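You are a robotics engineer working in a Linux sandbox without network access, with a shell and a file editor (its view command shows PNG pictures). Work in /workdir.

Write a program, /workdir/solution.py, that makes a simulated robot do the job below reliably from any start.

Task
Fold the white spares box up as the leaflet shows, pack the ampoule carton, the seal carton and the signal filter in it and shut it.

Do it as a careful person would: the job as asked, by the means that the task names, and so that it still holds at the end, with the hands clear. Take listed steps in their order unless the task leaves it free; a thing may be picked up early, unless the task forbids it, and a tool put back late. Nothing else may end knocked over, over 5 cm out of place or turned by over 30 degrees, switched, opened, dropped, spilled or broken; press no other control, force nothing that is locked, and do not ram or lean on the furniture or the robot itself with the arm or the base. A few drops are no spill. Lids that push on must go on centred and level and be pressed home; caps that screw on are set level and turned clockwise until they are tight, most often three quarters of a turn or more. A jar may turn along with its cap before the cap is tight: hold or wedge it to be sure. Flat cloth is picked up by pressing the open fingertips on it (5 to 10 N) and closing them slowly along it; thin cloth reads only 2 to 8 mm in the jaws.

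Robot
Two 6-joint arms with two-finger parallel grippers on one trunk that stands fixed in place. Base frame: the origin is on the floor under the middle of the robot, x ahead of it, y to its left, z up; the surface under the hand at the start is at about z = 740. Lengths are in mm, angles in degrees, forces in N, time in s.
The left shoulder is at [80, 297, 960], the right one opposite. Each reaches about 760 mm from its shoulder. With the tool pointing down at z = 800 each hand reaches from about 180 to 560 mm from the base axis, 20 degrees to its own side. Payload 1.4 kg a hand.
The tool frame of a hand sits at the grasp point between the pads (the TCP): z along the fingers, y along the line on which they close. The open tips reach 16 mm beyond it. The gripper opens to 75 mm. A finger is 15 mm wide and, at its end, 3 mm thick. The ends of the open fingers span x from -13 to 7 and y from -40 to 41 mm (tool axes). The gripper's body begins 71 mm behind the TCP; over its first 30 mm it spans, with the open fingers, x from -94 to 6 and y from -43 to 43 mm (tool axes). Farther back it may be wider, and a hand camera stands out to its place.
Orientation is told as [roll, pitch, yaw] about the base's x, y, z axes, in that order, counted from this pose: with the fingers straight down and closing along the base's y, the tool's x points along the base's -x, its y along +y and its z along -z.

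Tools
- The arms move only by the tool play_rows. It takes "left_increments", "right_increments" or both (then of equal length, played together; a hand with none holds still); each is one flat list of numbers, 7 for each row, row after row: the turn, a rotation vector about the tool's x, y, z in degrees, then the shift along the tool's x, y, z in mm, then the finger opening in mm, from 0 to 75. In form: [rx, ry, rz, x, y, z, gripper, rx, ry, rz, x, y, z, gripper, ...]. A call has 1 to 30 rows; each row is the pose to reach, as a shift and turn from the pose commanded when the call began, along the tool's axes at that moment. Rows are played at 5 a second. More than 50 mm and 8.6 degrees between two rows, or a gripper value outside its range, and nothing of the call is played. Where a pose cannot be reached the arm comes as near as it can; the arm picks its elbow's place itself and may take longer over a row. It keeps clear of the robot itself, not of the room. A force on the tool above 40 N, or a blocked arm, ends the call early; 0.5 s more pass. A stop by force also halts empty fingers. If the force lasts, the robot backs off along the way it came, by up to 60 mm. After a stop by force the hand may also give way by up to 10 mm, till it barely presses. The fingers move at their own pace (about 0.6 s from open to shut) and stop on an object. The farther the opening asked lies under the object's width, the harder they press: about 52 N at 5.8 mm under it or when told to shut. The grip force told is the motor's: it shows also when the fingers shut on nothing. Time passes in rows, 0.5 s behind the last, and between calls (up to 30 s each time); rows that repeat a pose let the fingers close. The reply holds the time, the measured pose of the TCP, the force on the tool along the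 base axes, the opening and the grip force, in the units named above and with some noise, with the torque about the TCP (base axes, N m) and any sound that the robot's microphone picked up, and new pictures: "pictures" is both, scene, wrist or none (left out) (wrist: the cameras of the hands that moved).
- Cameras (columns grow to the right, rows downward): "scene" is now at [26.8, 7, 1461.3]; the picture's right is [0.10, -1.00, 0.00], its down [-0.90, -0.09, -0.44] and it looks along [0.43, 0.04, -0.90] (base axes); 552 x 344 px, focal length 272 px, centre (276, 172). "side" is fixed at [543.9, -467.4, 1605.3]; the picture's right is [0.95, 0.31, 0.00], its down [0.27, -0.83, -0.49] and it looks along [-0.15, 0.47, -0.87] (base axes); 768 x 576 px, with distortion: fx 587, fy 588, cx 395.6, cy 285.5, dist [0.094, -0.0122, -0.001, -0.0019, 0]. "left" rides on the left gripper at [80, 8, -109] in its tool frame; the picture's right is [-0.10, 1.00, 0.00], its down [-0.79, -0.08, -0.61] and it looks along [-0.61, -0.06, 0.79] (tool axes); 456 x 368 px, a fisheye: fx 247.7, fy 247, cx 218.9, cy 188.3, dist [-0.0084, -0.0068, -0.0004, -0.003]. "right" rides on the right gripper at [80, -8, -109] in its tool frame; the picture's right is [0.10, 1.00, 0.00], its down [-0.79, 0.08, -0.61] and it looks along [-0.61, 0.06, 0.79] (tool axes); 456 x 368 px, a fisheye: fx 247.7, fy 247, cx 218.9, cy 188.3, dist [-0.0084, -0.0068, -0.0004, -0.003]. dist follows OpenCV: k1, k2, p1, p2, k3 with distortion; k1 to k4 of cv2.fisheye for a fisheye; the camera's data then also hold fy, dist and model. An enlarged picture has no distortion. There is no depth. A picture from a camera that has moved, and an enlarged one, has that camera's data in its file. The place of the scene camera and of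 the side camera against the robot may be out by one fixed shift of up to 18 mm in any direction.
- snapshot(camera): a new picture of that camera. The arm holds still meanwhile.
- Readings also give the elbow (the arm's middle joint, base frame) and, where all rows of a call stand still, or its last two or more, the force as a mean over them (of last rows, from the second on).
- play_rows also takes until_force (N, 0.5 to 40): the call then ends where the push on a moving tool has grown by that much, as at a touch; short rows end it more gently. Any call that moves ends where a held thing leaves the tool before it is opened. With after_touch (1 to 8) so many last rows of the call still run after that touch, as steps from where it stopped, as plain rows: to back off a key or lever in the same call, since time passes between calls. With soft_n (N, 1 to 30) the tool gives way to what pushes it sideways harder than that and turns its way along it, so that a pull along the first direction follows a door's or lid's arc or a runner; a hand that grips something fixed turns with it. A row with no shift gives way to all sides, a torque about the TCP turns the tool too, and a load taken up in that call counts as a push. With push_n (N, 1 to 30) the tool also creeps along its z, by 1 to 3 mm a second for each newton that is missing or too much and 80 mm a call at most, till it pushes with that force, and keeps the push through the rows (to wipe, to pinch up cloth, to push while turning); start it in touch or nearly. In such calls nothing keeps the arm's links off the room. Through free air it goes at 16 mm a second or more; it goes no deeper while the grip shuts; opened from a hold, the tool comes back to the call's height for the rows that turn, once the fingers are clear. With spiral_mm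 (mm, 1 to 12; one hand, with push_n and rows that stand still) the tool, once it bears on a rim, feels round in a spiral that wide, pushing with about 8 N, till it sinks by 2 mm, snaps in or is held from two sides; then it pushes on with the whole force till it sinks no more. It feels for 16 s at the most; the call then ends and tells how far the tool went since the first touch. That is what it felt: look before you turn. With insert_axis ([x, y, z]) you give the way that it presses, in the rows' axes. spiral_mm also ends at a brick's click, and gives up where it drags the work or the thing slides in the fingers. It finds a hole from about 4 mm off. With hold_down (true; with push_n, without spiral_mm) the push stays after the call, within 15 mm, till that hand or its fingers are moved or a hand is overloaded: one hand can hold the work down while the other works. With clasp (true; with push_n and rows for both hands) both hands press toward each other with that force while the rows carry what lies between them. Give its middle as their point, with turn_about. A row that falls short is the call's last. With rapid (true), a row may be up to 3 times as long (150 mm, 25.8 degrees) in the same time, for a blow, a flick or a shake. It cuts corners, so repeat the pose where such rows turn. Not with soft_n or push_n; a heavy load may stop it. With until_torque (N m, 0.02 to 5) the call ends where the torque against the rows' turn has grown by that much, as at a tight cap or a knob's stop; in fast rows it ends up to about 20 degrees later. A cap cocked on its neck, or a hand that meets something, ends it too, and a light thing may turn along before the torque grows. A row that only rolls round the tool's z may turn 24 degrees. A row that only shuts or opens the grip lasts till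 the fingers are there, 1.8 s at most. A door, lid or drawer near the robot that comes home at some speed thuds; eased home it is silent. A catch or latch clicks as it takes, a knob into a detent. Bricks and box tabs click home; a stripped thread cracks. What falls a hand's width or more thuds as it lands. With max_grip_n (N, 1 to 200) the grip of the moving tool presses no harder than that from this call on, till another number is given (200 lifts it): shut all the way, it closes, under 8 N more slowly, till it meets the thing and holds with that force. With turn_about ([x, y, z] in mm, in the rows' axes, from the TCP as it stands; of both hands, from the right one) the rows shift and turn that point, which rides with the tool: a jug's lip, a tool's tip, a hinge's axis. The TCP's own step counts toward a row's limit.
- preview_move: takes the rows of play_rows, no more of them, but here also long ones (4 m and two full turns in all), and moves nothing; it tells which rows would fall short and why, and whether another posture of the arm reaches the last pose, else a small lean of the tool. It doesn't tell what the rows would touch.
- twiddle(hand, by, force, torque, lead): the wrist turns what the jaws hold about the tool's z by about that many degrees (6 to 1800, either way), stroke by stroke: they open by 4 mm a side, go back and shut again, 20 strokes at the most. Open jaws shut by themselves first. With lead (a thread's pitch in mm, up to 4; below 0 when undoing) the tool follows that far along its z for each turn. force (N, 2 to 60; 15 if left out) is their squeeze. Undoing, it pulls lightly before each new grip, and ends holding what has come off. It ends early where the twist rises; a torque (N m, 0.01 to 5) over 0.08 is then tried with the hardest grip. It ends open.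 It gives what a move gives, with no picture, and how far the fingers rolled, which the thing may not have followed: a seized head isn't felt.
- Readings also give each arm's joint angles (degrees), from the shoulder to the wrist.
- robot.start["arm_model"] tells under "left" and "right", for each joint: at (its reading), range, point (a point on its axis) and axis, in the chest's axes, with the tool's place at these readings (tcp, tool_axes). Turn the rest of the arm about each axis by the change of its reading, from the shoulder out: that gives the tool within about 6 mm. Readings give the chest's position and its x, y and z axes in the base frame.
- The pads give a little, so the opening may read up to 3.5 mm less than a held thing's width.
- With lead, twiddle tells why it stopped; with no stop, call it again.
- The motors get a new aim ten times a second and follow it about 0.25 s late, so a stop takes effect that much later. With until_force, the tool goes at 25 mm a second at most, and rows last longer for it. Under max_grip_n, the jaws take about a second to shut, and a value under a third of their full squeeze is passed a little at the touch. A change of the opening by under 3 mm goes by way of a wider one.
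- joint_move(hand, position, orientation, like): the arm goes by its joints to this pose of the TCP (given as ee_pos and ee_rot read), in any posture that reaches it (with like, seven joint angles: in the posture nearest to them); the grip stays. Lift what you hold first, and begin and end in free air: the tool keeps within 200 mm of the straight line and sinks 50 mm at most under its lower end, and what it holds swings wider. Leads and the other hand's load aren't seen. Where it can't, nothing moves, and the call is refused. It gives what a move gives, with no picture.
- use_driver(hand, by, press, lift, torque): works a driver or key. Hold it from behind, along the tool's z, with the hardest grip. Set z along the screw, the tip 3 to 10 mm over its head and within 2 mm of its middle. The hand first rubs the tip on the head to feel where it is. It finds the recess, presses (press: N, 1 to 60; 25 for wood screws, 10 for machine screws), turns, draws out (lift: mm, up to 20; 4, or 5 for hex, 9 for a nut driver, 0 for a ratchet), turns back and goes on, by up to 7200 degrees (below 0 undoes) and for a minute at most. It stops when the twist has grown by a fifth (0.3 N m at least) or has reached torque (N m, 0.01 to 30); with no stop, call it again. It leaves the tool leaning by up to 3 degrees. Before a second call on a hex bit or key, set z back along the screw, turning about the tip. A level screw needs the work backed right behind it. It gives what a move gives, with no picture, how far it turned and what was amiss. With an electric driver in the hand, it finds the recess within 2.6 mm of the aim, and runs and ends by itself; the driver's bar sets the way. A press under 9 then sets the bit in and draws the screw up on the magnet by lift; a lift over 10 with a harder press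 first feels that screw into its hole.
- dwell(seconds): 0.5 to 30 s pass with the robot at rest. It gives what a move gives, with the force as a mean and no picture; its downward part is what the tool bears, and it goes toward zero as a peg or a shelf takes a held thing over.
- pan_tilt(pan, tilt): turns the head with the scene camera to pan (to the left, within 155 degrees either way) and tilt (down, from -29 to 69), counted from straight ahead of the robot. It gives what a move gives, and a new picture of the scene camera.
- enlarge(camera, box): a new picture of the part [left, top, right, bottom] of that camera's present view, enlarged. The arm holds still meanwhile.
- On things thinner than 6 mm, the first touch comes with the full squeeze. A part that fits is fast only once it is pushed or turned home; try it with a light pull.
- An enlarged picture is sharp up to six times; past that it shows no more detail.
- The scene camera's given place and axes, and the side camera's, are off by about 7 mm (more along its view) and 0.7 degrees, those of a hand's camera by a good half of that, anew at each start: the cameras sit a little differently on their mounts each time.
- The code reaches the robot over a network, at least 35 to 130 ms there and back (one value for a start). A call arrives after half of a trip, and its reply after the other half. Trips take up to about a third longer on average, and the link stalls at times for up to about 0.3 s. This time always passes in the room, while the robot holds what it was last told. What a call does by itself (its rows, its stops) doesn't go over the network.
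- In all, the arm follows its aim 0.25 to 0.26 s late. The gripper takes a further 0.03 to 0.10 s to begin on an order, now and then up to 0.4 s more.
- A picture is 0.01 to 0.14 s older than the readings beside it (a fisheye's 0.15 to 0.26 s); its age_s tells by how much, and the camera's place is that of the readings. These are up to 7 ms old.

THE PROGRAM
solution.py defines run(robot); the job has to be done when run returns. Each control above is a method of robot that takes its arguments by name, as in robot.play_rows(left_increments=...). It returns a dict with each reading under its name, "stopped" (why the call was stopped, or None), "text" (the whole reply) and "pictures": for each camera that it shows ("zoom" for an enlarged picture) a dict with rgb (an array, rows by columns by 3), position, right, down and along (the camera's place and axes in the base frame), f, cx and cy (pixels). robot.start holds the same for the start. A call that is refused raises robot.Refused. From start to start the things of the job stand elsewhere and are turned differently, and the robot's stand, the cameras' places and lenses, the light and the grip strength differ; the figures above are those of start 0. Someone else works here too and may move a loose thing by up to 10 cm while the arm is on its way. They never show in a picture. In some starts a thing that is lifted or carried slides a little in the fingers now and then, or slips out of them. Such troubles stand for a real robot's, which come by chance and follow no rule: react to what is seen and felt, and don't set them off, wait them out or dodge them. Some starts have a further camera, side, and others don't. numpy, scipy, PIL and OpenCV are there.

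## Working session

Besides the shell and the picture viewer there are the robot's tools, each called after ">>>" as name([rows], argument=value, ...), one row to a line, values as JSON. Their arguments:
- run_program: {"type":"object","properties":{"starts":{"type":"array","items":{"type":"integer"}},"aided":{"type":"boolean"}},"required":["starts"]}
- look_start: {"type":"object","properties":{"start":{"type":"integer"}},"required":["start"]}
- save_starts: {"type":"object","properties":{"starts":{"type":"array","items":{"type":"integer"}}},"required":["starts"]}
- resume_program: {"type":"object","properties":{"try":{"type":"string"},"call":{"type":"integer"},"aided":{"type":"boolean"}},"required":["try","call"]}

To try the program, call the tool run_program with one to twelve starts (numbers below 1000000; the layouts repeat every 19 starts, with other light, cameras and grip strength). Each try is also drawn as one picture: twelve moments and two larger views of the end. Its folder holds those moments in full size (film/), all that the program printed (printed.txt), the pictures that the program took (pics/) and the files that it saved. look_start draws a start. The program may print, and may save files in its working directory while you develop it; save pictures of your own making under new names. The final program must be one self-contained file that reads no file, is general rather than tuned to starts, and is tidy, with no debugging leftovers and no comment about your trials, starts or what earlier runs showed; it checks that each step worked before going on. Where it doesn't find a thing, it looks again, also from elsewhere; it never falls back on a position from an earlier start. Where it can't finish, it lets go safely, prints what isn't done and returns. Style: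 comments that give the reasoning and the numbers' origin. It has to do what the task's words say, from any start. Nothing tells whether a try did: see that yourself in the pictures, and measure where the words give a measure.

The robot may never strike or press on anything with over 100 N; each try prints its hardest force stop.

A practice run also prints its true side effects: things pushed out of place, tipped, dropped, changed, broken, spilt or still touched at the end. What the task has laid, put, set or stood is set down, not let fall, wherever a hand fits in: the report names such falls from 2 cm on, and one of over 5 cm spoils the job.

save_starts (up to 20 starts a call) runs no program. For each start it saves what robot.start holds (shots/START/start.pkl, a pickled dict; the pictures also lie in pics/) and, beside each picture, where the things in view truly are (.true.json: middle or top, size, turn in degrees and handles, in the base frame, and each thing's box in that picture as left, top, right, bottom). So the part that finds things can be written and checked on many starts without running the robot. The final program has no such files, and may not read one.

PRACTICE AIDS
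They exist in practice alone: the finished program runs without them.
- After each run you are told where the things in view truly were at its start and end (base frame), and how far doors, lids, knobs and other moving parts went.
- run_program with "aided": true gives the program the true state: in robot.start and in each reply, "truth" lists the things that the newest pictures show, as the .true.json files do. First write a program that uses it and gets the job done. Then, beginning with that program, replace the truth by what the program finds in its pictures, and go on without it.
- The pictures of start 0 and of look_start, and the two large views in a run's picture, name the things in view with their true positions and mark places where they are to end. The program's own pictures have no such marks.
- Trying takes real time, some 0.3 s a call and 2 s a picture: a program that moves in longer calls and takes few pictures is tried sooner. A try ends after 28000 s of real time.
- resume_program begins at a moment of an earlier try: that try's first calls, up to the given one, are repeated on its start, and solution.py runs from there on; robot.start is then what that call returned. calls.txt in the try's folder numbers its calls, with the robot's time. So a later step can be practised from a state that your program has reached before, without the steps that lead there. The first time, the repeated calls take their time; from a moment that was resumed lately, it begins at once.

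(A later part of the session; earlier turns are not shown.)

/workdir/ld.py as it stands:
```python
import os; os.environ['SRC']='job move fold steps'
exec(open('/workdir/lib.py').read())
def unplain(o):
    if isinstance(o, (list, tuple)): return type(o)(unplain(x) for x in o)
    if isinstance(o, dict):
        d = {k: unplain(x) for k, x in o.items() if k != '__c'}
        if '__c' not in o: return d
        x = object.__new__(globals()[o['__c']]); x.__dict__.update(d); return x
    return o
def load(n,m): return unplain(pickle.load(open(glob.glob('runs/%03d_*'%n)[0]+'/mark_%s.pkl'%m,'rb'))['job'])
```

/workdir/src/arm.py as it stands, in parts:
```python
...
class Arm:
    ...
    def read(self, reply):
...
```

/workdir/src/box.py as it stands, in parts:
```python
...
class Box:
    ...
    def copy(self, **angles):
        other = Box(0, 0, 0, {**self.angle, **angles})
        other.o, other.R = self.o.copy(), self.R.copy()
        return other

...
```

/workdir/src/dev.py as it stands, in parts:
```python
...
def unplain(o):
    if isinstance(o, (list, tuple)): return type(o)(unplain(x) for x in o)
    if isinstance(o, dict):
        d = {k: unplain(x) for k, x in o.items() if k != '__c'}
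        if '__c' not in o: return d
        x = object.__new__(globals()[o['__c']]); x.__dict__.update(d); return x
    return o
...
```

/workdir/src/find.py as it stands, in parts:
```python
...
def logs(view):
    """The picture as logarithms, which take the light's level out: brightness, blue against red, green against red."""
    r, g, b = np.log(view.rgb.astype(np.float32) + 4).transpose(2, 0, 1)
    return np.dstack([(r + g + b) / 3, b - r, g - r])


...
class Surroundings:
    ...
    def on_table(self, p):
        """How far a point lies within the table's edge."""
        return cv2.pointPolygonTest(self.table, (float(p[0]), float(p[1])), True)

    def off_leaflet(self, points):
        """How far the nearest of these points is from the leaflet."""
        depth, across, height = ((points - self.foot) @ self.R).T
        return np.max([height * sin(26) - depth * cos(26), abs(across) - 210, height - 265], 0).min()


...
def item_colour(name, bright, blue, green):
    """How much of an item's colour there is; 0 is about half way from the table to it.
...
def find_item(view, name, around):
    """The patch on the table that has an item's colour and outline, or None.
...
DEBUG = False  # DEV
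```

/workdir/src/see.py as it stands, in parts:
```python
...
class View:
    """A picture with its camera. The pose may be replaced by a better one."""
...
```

```bash
cd /workdir; for s in 39 40 42 45 46 47 51 53 54 57; do echo "== $s"; sed -n '/MARK shut/,$p' runs/062_start$s/log.txt | grep -E '^(clamped|tuck|swing|TROUBLE|pressed)' | awk '/^swing/{n++; if(n%3) next} {print}' | sed -E -e 's/ (s[-+]|fe[-+]|be[-+]|top|iw|fw|w[-+])=[-0-9]+\??//g' -e 's/ +/ /g' -e 's/ t[0-9]+ \[ ?[-0-9.]+ / [/' -e 's/F \[ ?[-0-9.]+ /F[/' -e 's/ g ([0-9.]+) [0-9.]+/ g\1/' -e 's/ \| [0-9]+ ([-0-9]+) .*/ y\1/' | cut -c1-90 | head -5; done
```

```text
== 39
clamped l [24.4 33.1] F[1.2 0.9] g74.9 bw=91 lid=64 fl=57 y-75
swing r [-59. 97. ] F[-17.5 2.8] g70.7 bw=91 lid=63 fl=111 y-76
tuck r [-62.2 84.1] F[-17.9 11.6] g55.0 bw=91 lid=70 fl=91 y-70
tuck r [-64.6 70.1] F[-14.1 9.5] g40.9 bw=91 lid=73 fl=90 y-68
TROUBLE the flap did not go in bw=91 lid=84 fl=50 y-70
== 40
clamped l [21.8 34.5] F[1.5 1.8] g74.9 bw=91 lid=63 fl=55 y-66
swing r [-59. 91.7] F[-15.3 3. ] g70.8 bw=91 lid=63 fl=114 y-66
tuck r [-61.9 78.6] F[-15.3 10.1] g55.2 bw=91 lid=70 fl=105 y-61
tuck r [-63.6 64.9] F[-13.5 8.8] g40.7 bw=91 lid=78 fl=98 y-58
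pressed r [-65.3 45.6] F[0.1 0.2] g0.0 bw=88 lid=94 fl=86 y-59
== 42
clamped l [23.6 32.5] F[2.4 1.5] g75.0 bw=91 lid=63 fl=58 y-61
swing r [-60.3 98.8] F[-20.1 0.7] g70.8 bw=91 lid=62 fl=109 y-60
tuck r [-62.6 87.2] F[-15.3 11.8] g55.1 bw=91 lid=69 fl=89 y-52
tuck r [-64.7 72.6] F[-14.1 9.1] g40.6 bw=91 lid=73 fl=89 y-51
TROUBLE the flap did not go in bw=91 lid=83 fl=56 y-53
== 45
clamped l [25.3 30.3] F[2. 2. ] g74.8 bw=91 lid=64 fl=61 y-78
swing r [-57.3 97.4] F[-10.4 3.8] g71.1 bw=91 lid=64 fl=113 y-78
tuck r [-58.7 79.5] F[-14.4 12.2] g55.3 bw=91 lid=71 fl=99 y-70
tuck r [-60.9 61. ] F[-12.3 5.2] g40.9 bw=91 lid=76 fl=101 y-67
pressed r [-63.1 46.9] F[1. 2.4] g0.0 bw=88 lid=94 fl=86 y-69
== 46
clamped l [22.1 35.7] F[0.7 2.8] g74.4 bw=91 lid=61 fl=63 y-73
swing r [-59.2 102.3] F[-17.1 4.9] g70.7 bw=91 lid=62 fl=107 y-72
tuck r [-65.5 89.3] F[-20.8 13.1] g55.4 bw=91 lid=67 fl=88 y-67
tuck r [-66.7 75.6] F[-15.7 10.8] g40.5 bw=91 lid=74 fl=83 y-65
TROUBLE the flap did not go in bw=91 lid=77 fl=63 y-67
== 47
clamped l [20.9 34.1] F[0.9 2.6] g74.8 bw=91 lid=62 fl=56 y-62
swing r [-59.3 102.2] F[-16.6 3.4] g70.6 bw=91 lid=64 fl=106 y-60
tuck r [-60.3 81. ] F[-15.9 9.1] g55.1 bw=91 lid=73 fl=94 y-52
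tuck r [-62.7 68.2] F[-12.9 8.5] g39.9 bw=91 lid=73 fl=95 y-50
TROUBLE the flap did not go in bw=91 lid=82 fl=59 y-57
== 51
clamped l [22.8 26. ] F[1. 1.6] g74.8 bw=91 lid=70 fl=60 y27
swing r [-60.7 94.4] F[-16.3 -0.7] g70.9 bw=91 lid=66 fl=119 y24
tuck r [-64.1 80.3] F[-17. 7.6] g55.5 bw=91 lid=69 fl=105 y28
tuck r [-66.6 63.3] F[-14.7 6.2] g39.6 bw=91 lid=76 fl=101 y30
pressed r [-64.6 45.6] F[0.1 2.7] g0.0 bw=88 lid=94 fl=85 y30
== 53
clamped l [20.5 35.7] F[1.1 2.3] g74.8 bw=91 lid=61 fl=56 y-75
swing r [-59.3 103.7] F[-14.1 3.8] g70.9 bw=91 lid=61 fl=100 y-75
tuck r [-64.3 89. ] F[-18. 12.2] g55.2 bw=91 lid=68 fl=83 y-70
tuck r [-65. 74.7] F[-15.3 10.5] g40.6 bw=91 lid=76 fl=72 y-68
TROUBLE the flap did not go in bw=89 lid=86 fl=44 y-63
== 54
clamped l [21.9 35.2] F[0. 0.9] g74.7 bw=91 lid=63 fl=62 y-92
swing r [-57.6 102.5] F[-16.7 3.9] g70.9 bw=91 lid=64 fl=111 y-93
tuck r [-58.6 82.5] F[-15.9 12.8] g55.1 bw=91 lid=72 fl=99 y-85
tuck r [-60. 54.4] F[-7. 5.5] g41.2 bw=91 lid=77 fl=103 y-83
pressed r [-64.9 46.4] F[0.7 1.2] g0.3 bw=88 lid=94 fl=86 y-86
== 57
clamped r [21.5 35.6] F[1.3 2.7] g74.8 bw=91 lid=60 fl=65 y45
swing l [-58.8 103.5] F[-18.2 7.1] g70.5 bw=91 lid=60 fl=102 y44
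tuck l [-64.1 90.5] F[-15.1 10.5] g55.2 bw=91 lid=68 fl=83 y39
tuck l [-65.6 76.6] F[-11.3 10.1] g40.6 bw=91 lid=76 fl=72 y36
TROUBLE the flap did not go in bw=88 lid=84 fl=52 y33
```

```bash
cd /workdir; ls runs/062_start55 | grep -v '^fit' | tr '\n' ' '; W=210 ./lv 62/55 'MARK pack' 30; grep -c "left the tool" runs/0[56]*_start*/log.txt | grep -v ':0' | tr '\n' ' '; grep -h "slipped" runs/0[56]*_start*/log.txt | cut -c1-60
```

```text
calls.txt film film.png log.txt mark_crease_lid.pkl mark_pack.pkl mark_prepare.pkl mark_raise_back.pkl mark_raise_sides.pkl mark_roll_front.pkl mark_turn_ears_in.pkl pics printed.txt solution.py views.pkl MARK pack 644 1162.2
 item ampoule carton [ 353.8 -370.5] 3.0 t1180 ('TRUE', [360.0, -391.0, 750.0], 0.0, 0)
 item ampoule carton [ 322.6 -304.7] 178.0 t1184 ('TRUE', [328.0, -323.0, 750.0], 0.0, 0)
 item ampoule carton [ 324.3 -305.2] 179.0 t1187 ('TRUE', [328.0, -323.0, 750.0], 0.0, 0)
grip ampoule carton r t1192 [ -40.4 -225.5 3.7] F [ 0.3 -0.3 -0.6] g 46.6 27.0 be-=91 be+=90 fw=90 bw=44 | 374 -100 741 y-2 t0
down ampoule carton r t1196 [ 24.5 -23.6 6.9] F [0.8 0.6 2.6] g 46.6 27.0 be-=91 be+=90 fw=90 bw=44 lid=18 | 374 -100 741 y-2 t0
 item ampoule carton [ 396.3 -105.4] 179.0 t1200 ('TRUE', [397.0, -122.0, 753.0], -1.0, 0)
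 item seal carton [ 451. -368.7] 3.0 t1203 ('TRUE', [459.0, -389.0, 750.0], -180.0, 0)
 item seal carton [ 455.3 -372.5] 179.0 t1208 ('TRUE', [459.0, -389.0, 750.0], -180.0, 0)
grip seal carton r t1213 [ 94.1 -288.3 2.7] F [1.5 0.8 1. ] g 40.7 26.9 be-=91 be+=90 fw=90 bw=44 | 374 -100 741 y-2 t0
down seal carton r t1218 [22.7 35.7 6.4] F [-1.2 -1.7 2.4] g 40.7 26.9 be-=91 be+=90 fw=90 bw=44 lid=18 | 374 -100 741 y-2 t0
 item seal carton [397.2 -43.2] 179.0 t1222 ('TRUE', [398.0, -60.0, 753.0], 180.0, 0)
 item signal filter [553.8 412.2] 104.0 t1226 ('TRUE', [554.0, 396.0, 750.0], -78.0, 0)
 item signal filter [554.1 406.7] 104.0 t1230 ('TRUE', [554.0, 396.0, 750.0], -78.0, 0)
grip signal filter l t1236 [166.8 492.6 1.9] F [-2. -0.4 1.9] g 29.7 27.7 be+=86 fw=90 bw=44 lid=18 fl=61 | 375 -98 741 y-1 t0
 > play_rows stopped in row 8 (left hand): the held thing left the tool; the commanded pose is now the measured one
TROUBLE the signal filter slipped out be-=91 be+=86 fw=90 bw=44 | 375 -98 741 y-1 t0
 resync left [ 3.2 -1.8 6.2]
 resync right [-1. 0.9 3.9]
 look57 560/637 [373. -81.2 -0.3] y-0.9 fw=91 bw=42 lid=21 fl=60 be-=92 be+=87 TRUE fw=90 fl=61 | 375 -98 741 y-1 t0
call last):
 File "solution.py", line 1408, in bring
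 self.transfer(name, places())
 ~~~~~~~~~~~~~^^^^^^^^^^^^^^^^
 File "solution.py", line 1392, in transfer
 raise Trouble('the %s slipped out' % name)
<run_path>.Trouble: the signal filter slipped out

During handling of the above exception, another exception occurred:

runs/053_start16/log.txt:2 runs/056_start16/log.txt:3 runs/057_start13/log.txt:2 runs/058_start24/log.txt:1 runs/058_start25/log.txt:1 runs/058_start29/log.txt:3 runs/058_start31/log.txt:1 runs/062_start46/log.txt:1 runs/062_start53/log.txt:1 runs/062_start55/log.txt:2 TROUBLE the signal filter slipped out s-=90 s+=89 fe-=90 fe+
TROUBLE the signal filter slipped out s-=89 s+=89 fe-=90 fe+
    raise Trouble('the %s slipped out' % name)
<run_path>.Trouble: the signal filter slipped out
```

```bash
cd /workdir; tail -n +690 runs/062_start55/calls.txt | head -14 | cut -c1-150; grep -B4 -A6 "slipped out s" runs/0[5]*_start*/log.txt | sed -E -e 's/ (s[-+]|fe[-+]|be[-+]|top|iw|fw|w[-+])=[-0-9]+\??//g' | cut -c1-170; ls runs/062_start55/pics | tail -32 | tr '\n' ' '; cat runs/062_start55/printed.txt | head
```

```text
690 1245.6 s joint_move
691 1247.2 s play_rows
692 1248.5 s play_rows
693 1249.3 s play_rows
694 1250.1 s joint_move
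695 1251.9 s play_rows
696 1253.1 s play_rows
697 1255.1 s play_rows
698 1260.0 s play_rows
699 1261.8 s play_rows
700 1262.0 s snapshot
701 1262.6 s enlarge
702 1263.3 s snapshot
703 1263.4 s enlarge
runs/058_start31/log.txt-  item signal filter [293.8 427. ] 123.0 t1151 ('TRUE', [301.0, 429.0, 750.0], -58.0, 0)
runs/058_start31/log.txt-grip signal filter l t1156 [-71.9 498.4   3.2] F [0.4 0.1 1.2] g 29.8 26.5 bw=40 lid=10 fl=59 | 381 -72 741 y0 t0
runs/058_start31/log.txt-    > play_rows heard: thud
runs/058_start31/log.txt-    > play_rows stopped in row 16 (left hand): the held thing left the tool; the commanded pose is now the measured one
runs/058_start31/log.txt:TROUBLE the signal filter slipped out bw=40 | 381 -72 741 y0 t0
runs/058_start31/log.txt-  resync left [1.8 0.9 0.2]
runs/058_start31/log.txt-  resync right [-0.9  0.3  4.2]
runs/058_start31/log.txt-  look57 568/655 [368.9 -70.2  -0.2] y0.2 bw=39 lid=12 fl=57   TRUE lid=10 fl=59 | 381 -72 741 y0 t0
runs/058_start31/log.txt-  item signal filter [310.2 260.6] 91.0 t1181 ('TRUE', [319.0, 259.0, 750.0], -92.0, 0)
runs/058_start31/log.txt-  item signal filter [307.7 257. ] 88.0 t1188 ('TRUE', [319.0, 259.0, 750.0], -92.0, 0)
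runs/058_start31/log.txt-grip signal filter l t1194 [-60.6 327.8   2.9] F [-0.8  0.2  0.5] g 29.7 30.0 bw=40 lid=10 fl=59 | 381 -72 741 y0 t0
761_zoom.json 761_zoom.png 762_zoom.json 762_zoom.png 765_left.json 765_left.png 768_right.json 768_right.png 771_left.json 771_left.png 774_left.json 774_left.png 777_left.json 777_left.png 780_left.json 780_left.png 783_left.json 783_left.png 787_right.json 787_right.png 790_right.json 790_right.png 793_right.json 793_right.png 796_right.json 796_right.png 799_right.json 799_right.png 801_zoom.json 801_zoom.png 802_scene.json 802_scene.png FAILED pack Trouble('the signal filter was not found')
```

```bash
cd /workdir; cat ri.py | head -40; python3 - <<'E'
from PIL import Image
import glob
fs=[f for f in sorted(glob.glob('runs/062_start55/pics/*.png'),key=lambda f:int(f.split('/')[-1].split('_')[0])) if int(f.split('/')[-1].split('_')[0])>=755]
print([f.split('/')[-1] for f in fs])
sel=[f for f in fs if any(k in f for k in ('759_','760_','761_','762_','765_','771_','774_'))][:6]
W=Image.new('RGB',(456*3,340*2))
for k,f in enumerate(sel): W.paste(Image.open(f).resize((456,340)),(456*(k%3),340*(k//3)))
W.save('pics/a.png'); print(sel)
E
```

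```text
# regression of find_item on the hand cameras' pictures: python3 ri.py RUN
import sys; A=sys.argv[1:]; __name__='x'; exec(open('rg.py').read())
import json
for d in sorted(glob.glob('runs/%03d_start%s'%(int(A[0]),A[1] if len(A)>1 else '*'))):
    j=unplain(pickle.load(open(d+'/mark_raise_sides.pkl','rb'))['job'])
    fl=[f for f in sorted(glob.glob(d+'/pics/*.png'),key=lambda f:int(os.path.basename(f).split('_')[0])) if '/000_' not in f]
    C=[l.split() for l in open(d+'/calls.txt')]; kind={int(c[0]):c[-1] for c in C}; cs=[n for n,k in kind.items() if k in ('snapshot','enlarge','pan_tilt')]
    out=[]; cal=0
    for n,f in zip(cs,fl):
        if not f.endswith(('left.png','right.png')) or kind.get(n-1)!='dwell' or kind.get(n+1)=='snapshot' and not fl[cs.index(n)+1].endswith('scene.png'): continue
        m=json.load(open(f[:-4]+'.json')); m['rgb']=cv2.imread(f)[...,::-1].copy(); v=View(m); arm=j.rig.arms[f.endswith('right.png')]
        R=v.R@arm.mount[1].T; p=v.p-R@arm.mount[0]; arm.q=arm.solve(p,R)[0]; w=arm.torques(arm.q,np.zeros(3),np.zeros(3))[1]; arm.p,arm.R=arm.truly(arm.q,0,w,arm.error); arm.gap=75
        if arm.p[2]>850 or n<85: continue
        v.p,v.R=arm.camera(arm.p,arm.R,arm.error); j.rig.cover(v,arm,5); got=[]
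        for name in ITEMS:
            best=[]; shape=item_shape
            def item_shape(*a):
                r=shape(*a); best.append(r); return r
            it=find_item(v,name,j.around); item_shape=shape
            near=[(m_,i) for m_,i in best if i is not None and np.linalg.norm((i.p-arm.p)[:2])<25]
            if it and np.linalg.norm((it.p-arm.p)[:2])<25: got.append('%s%.1f@%.0f'%(name[:3],min(m_ for m_,i in near),(it.yaw-np.degrees(np.arctan2(arm.R[1,0],arm.R[0,0]))+90)%180-90))
            elif near: got.append('(%s%.1f)'%(name[:3],min(m_ for m_,i in near)))
        out.append('%s:%s'%(os.path.basename(f).split('_')[0],','.join(got) or 'NONE'))
    print(d[14:],' '.join(out))
['756_scene.png', '757_zoom.png', '758_scene.png', '759_zoom.png', '760_zoom.png', '761_zoom.png', '762_zoom.png', '765_left.png', '768_right.png', '771_left.png', '774_left.png', '777_left.png', '780_left.png', '783_left.png', '787_right.png', '790_right.png', '793_right.png', '796_right.png', '799_right.png', '801_zoom.png', '802_scene.png']
['runs/062_start55/pics/759_zoom.png', 'runs/062_start55/pics/760_zoom.png', 'runs/062_start55/pics/761_zoom.png', 'runs/062_start55/pics/762_zoom.png', 'runs/062_start55/pics/765_left.png', 'runs/062_start55/pics/771_left.png']
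```

View /workdir/pics/a.png

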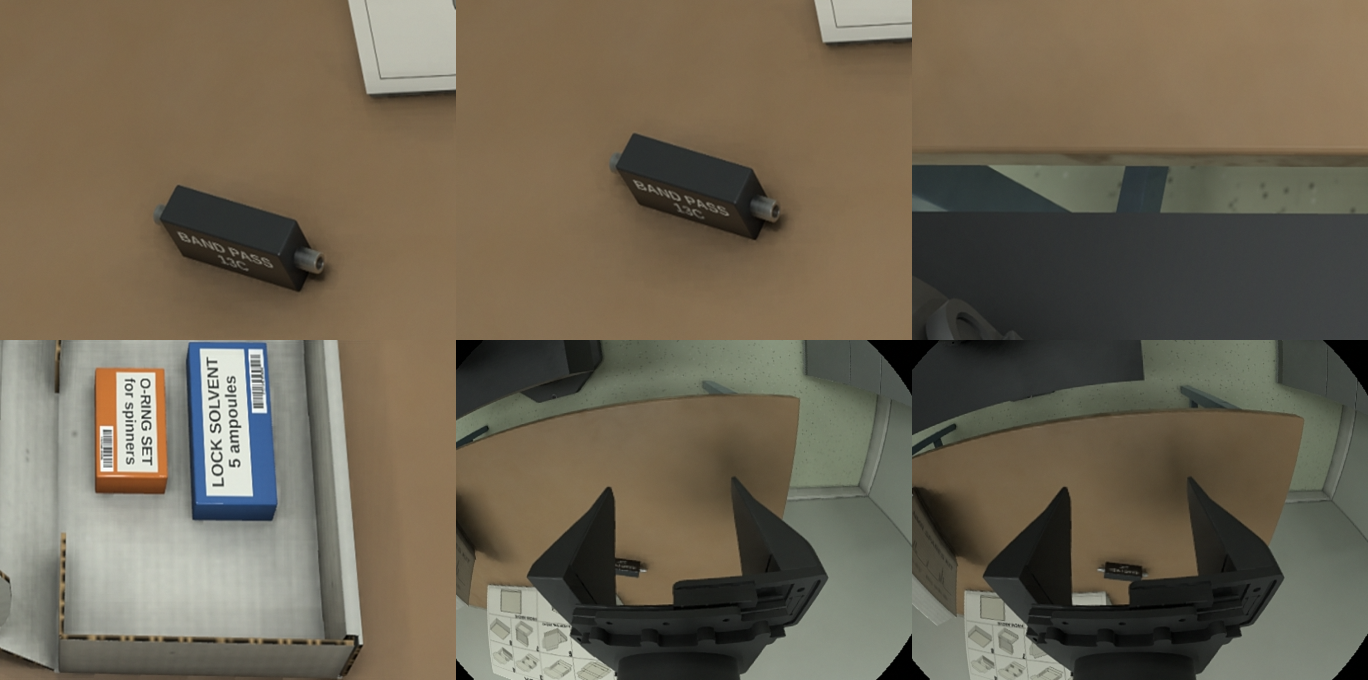

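```bash
cd /workdir; head -c 700 rg.py; cat > t5.py <<'E'
import sys; __name__='x'; exec(open('rg.py').read())
import json
d='runs/062_start55'; j=unplain(pickle.load(open(d+'/mark_pack.pkl','rb'))['job']); DEBUG=True
ims=[]
for f in '759_zoom','760_zoom':
    m=json.load(open(d+'/pics/'+f+'.json')); m['rgb']=cv2.imread(d+'/pics/'+f+'.png')[...,::-1].copy(); v=View(m); v.p,v.R=v.p+j.scene_error[0],j.scene_error[1]@v.R
    shape=item_shape
    def item_shape(*a):
        r=shape(*a); print(round(r[0],1), r[1] and (r[1].p[:2].round(), r[1].yaw, round(j.around.on_table(r[1].p)), round(j.around.off_leaflet(r[1].p[None]))),end='; '); return r
    print(find_item(v,'signal filter',j.around)); item_shape=shape
    c=item_colour('signal filter', *cv2.GaussianBlur(logs(v), (0, 0), 0.8).transpose(2, 0, 1)); ims.append(np.clip(c*200+128,0,255).astype(np.uint8))
cv2.imwrite('pics/a.png',np.hstack(ims))
E
python3 t5.py
```

```text
# offline regression of match(): python3 rg.py RUN [START[:look,look..]] [all]
exec(open('/workdir/ld.py').read())
keep=lambda *a:None
LAST={}
def seen(b,v,e): LAST.update(b=b,v=v,e=e)
def looks(d):
    fl=[f for f in sorted(glob.glob(d+'/pics/*.png'),key=lambda f:int(os.path.basename(f).split('_')[0])) if '/000_' not in f]
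    cs=[int(l.split()[0]) for l in open(d+'/calls.txt') if l.split()[-1] in ('snapshot','enlarge','pan_tilt')]
    assert len(fl)==len(cs),(len(fl),len(cs)); fs={c:[f] for c,f in zip(cs,fl)}
    with open(d+'/views.pkl','rb') as f:
        while True:
            try: k,n,vs,b,loose,tr,tb=pickle.load(f)
            except EOFError: return
            yield k,[fs[c][0] forinf None; 11.0 (array([531., 409.]), np.float64(83.0), 267, 67); inf None; 5.4 (array([525., 400.]), np.float64(78.0), 273, 72); inf None; 5.2 (array([525., 399.]), np.float64(77.0), 273, 73); inf None; 25.9 (array([536., 428.]), np.float64(132.0), 251, 86); inf None; 24.8 (array([524., 387.]), np.float64(123.0), 274, 74); inf None; 9.3 (array([529., 403.]), np.float64(82.0), 269, 69); inf None; inf None; inf None; inf None; inf None; inf None; inf None; inf None; inf None; inf None; inf None; inf None;        signal filter []
None
inf None; inf None; inf None; 8.3 (array([529., 402.]), np.float64(81.0), 269, 69); inf None; 5.3 (array([526., 401.]), np.float64(78.0), 272, 72); inf None; 5.2 (array([525., 400.]), np.float64(77.0), 273, 73); inf None; 25.9 (array([527., 396.]), np.float64(132.0), 271, 71); inf None; inf None; 25.9 (array([527., 396.]), np.float64(132.0), 271, 71); inf None; inf None; 12.6 (array([527., 398.]), np.float64(84.0), 271, 71); inf None; inf None; inf None; inf None; inf None; inf None; inf None; inf None; inf None; inf None; inf None;        signal filter []
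None
```

```bash
cd /workdir; cp -r src old/src_062; cat src/kin.py | sed -n 1,60p; cat ed.py; grep -n "find_item\|ITEM_HEIGHT" src/*.py | cut -c1-60 | tr '\n' ';'
```

```text
"""Fold the white spares box, pack it and shut it."""
import re
from contextlib import suppress
from dataclasses import dataclass, field, replace
from functools import partial
from itertools import product

import cv2
import numpy as np
from scipy.linalg import block_diag
from scipy.optimize import least_squares
from scipy.spatial.transform import Rotation as Rot

UP = np.array([0.0, 0.0, 1.0])
DOWN = np.diag([-1.0, 1.0, -1.0])        # the tool's axes with the fingers down and no yaw


class Trouble(Exception):
    """A step did not work."""


def rv(v):
    """The rotation matrix of a rotation vector in degrees."""
    return Rot.from_rotvec(np.array(v, float), degrees=True).as_matrix()


def to_rv(R):
    return Rot.from_matrix(R).as_rotvec(degrees=True)


def unit(v):
    v = np.asarray(v, float)
    return v / np.linalg.norm(v)


def sin(degrees):
    return np.sin(np.radians(degrees))


def cos(degrees):
    return np.cos(np.radians(degrees))


def cross(a, b):
    """np.cross for rows of three, without its overhead."""
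    return a[..., [1, 2, 0]] * b[..., [2, 0, 1]] - a[..., [2, 0, 1]] * b[..., [1, 2, 0]]


def apart(a, b):
    """How far two sets of points lie apart, seen from above; below 0 where their hulls overlap."""
    ways = np.arange(0, 360, 5)
    normals = np.array([cos(ways), sin(ways)])
    return ((b[:, :2] @ normals).min(0) - (a[:, :2] @ normals).max(0)).max()


def tool_axes(z, x):
    """The tool's axes from the way the fingers point and, roughly, the side that the hand camera is on."""
    z = unit(z)
    x = unit(x - z * np.dot(x, z))
    return np.column_stack([x, np.cross(z, x), z])
def sub(f,a,b):
    f='/workdir/src/'+f+'.py'; s=open(f).read(); assert s.count(a)==1,(f,a,s.count(a)); open(f,'w').write(s.replace(a,b))
src/find.py:108:ITEM_HEIGHT = 20.0;src/find.py:121:        points = [(x * length / 2, y * (widt;src/find.py:163:    widths = np.ptp(reach, axis=0) - abs(nor;src/find.py:170:def find_item(view, name, around):;src/find.py:180:        found += [item_shape(view, name, c[:;src/job.py:167:        return self.note(find_item(self.rig.h;src/job.py:180:            if self.note(find_item(self.scene;src/move.py:156:            return touching(p + ITEM_HEIGHT ;src/move.py:206:        if not ITEM_HEIGHT - 5 < arm.gap < w;src/steps.py:266:        return Item(name, box(box.flip * u,;src/steps.py:389:            if any(find_item(view, name, se;
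```

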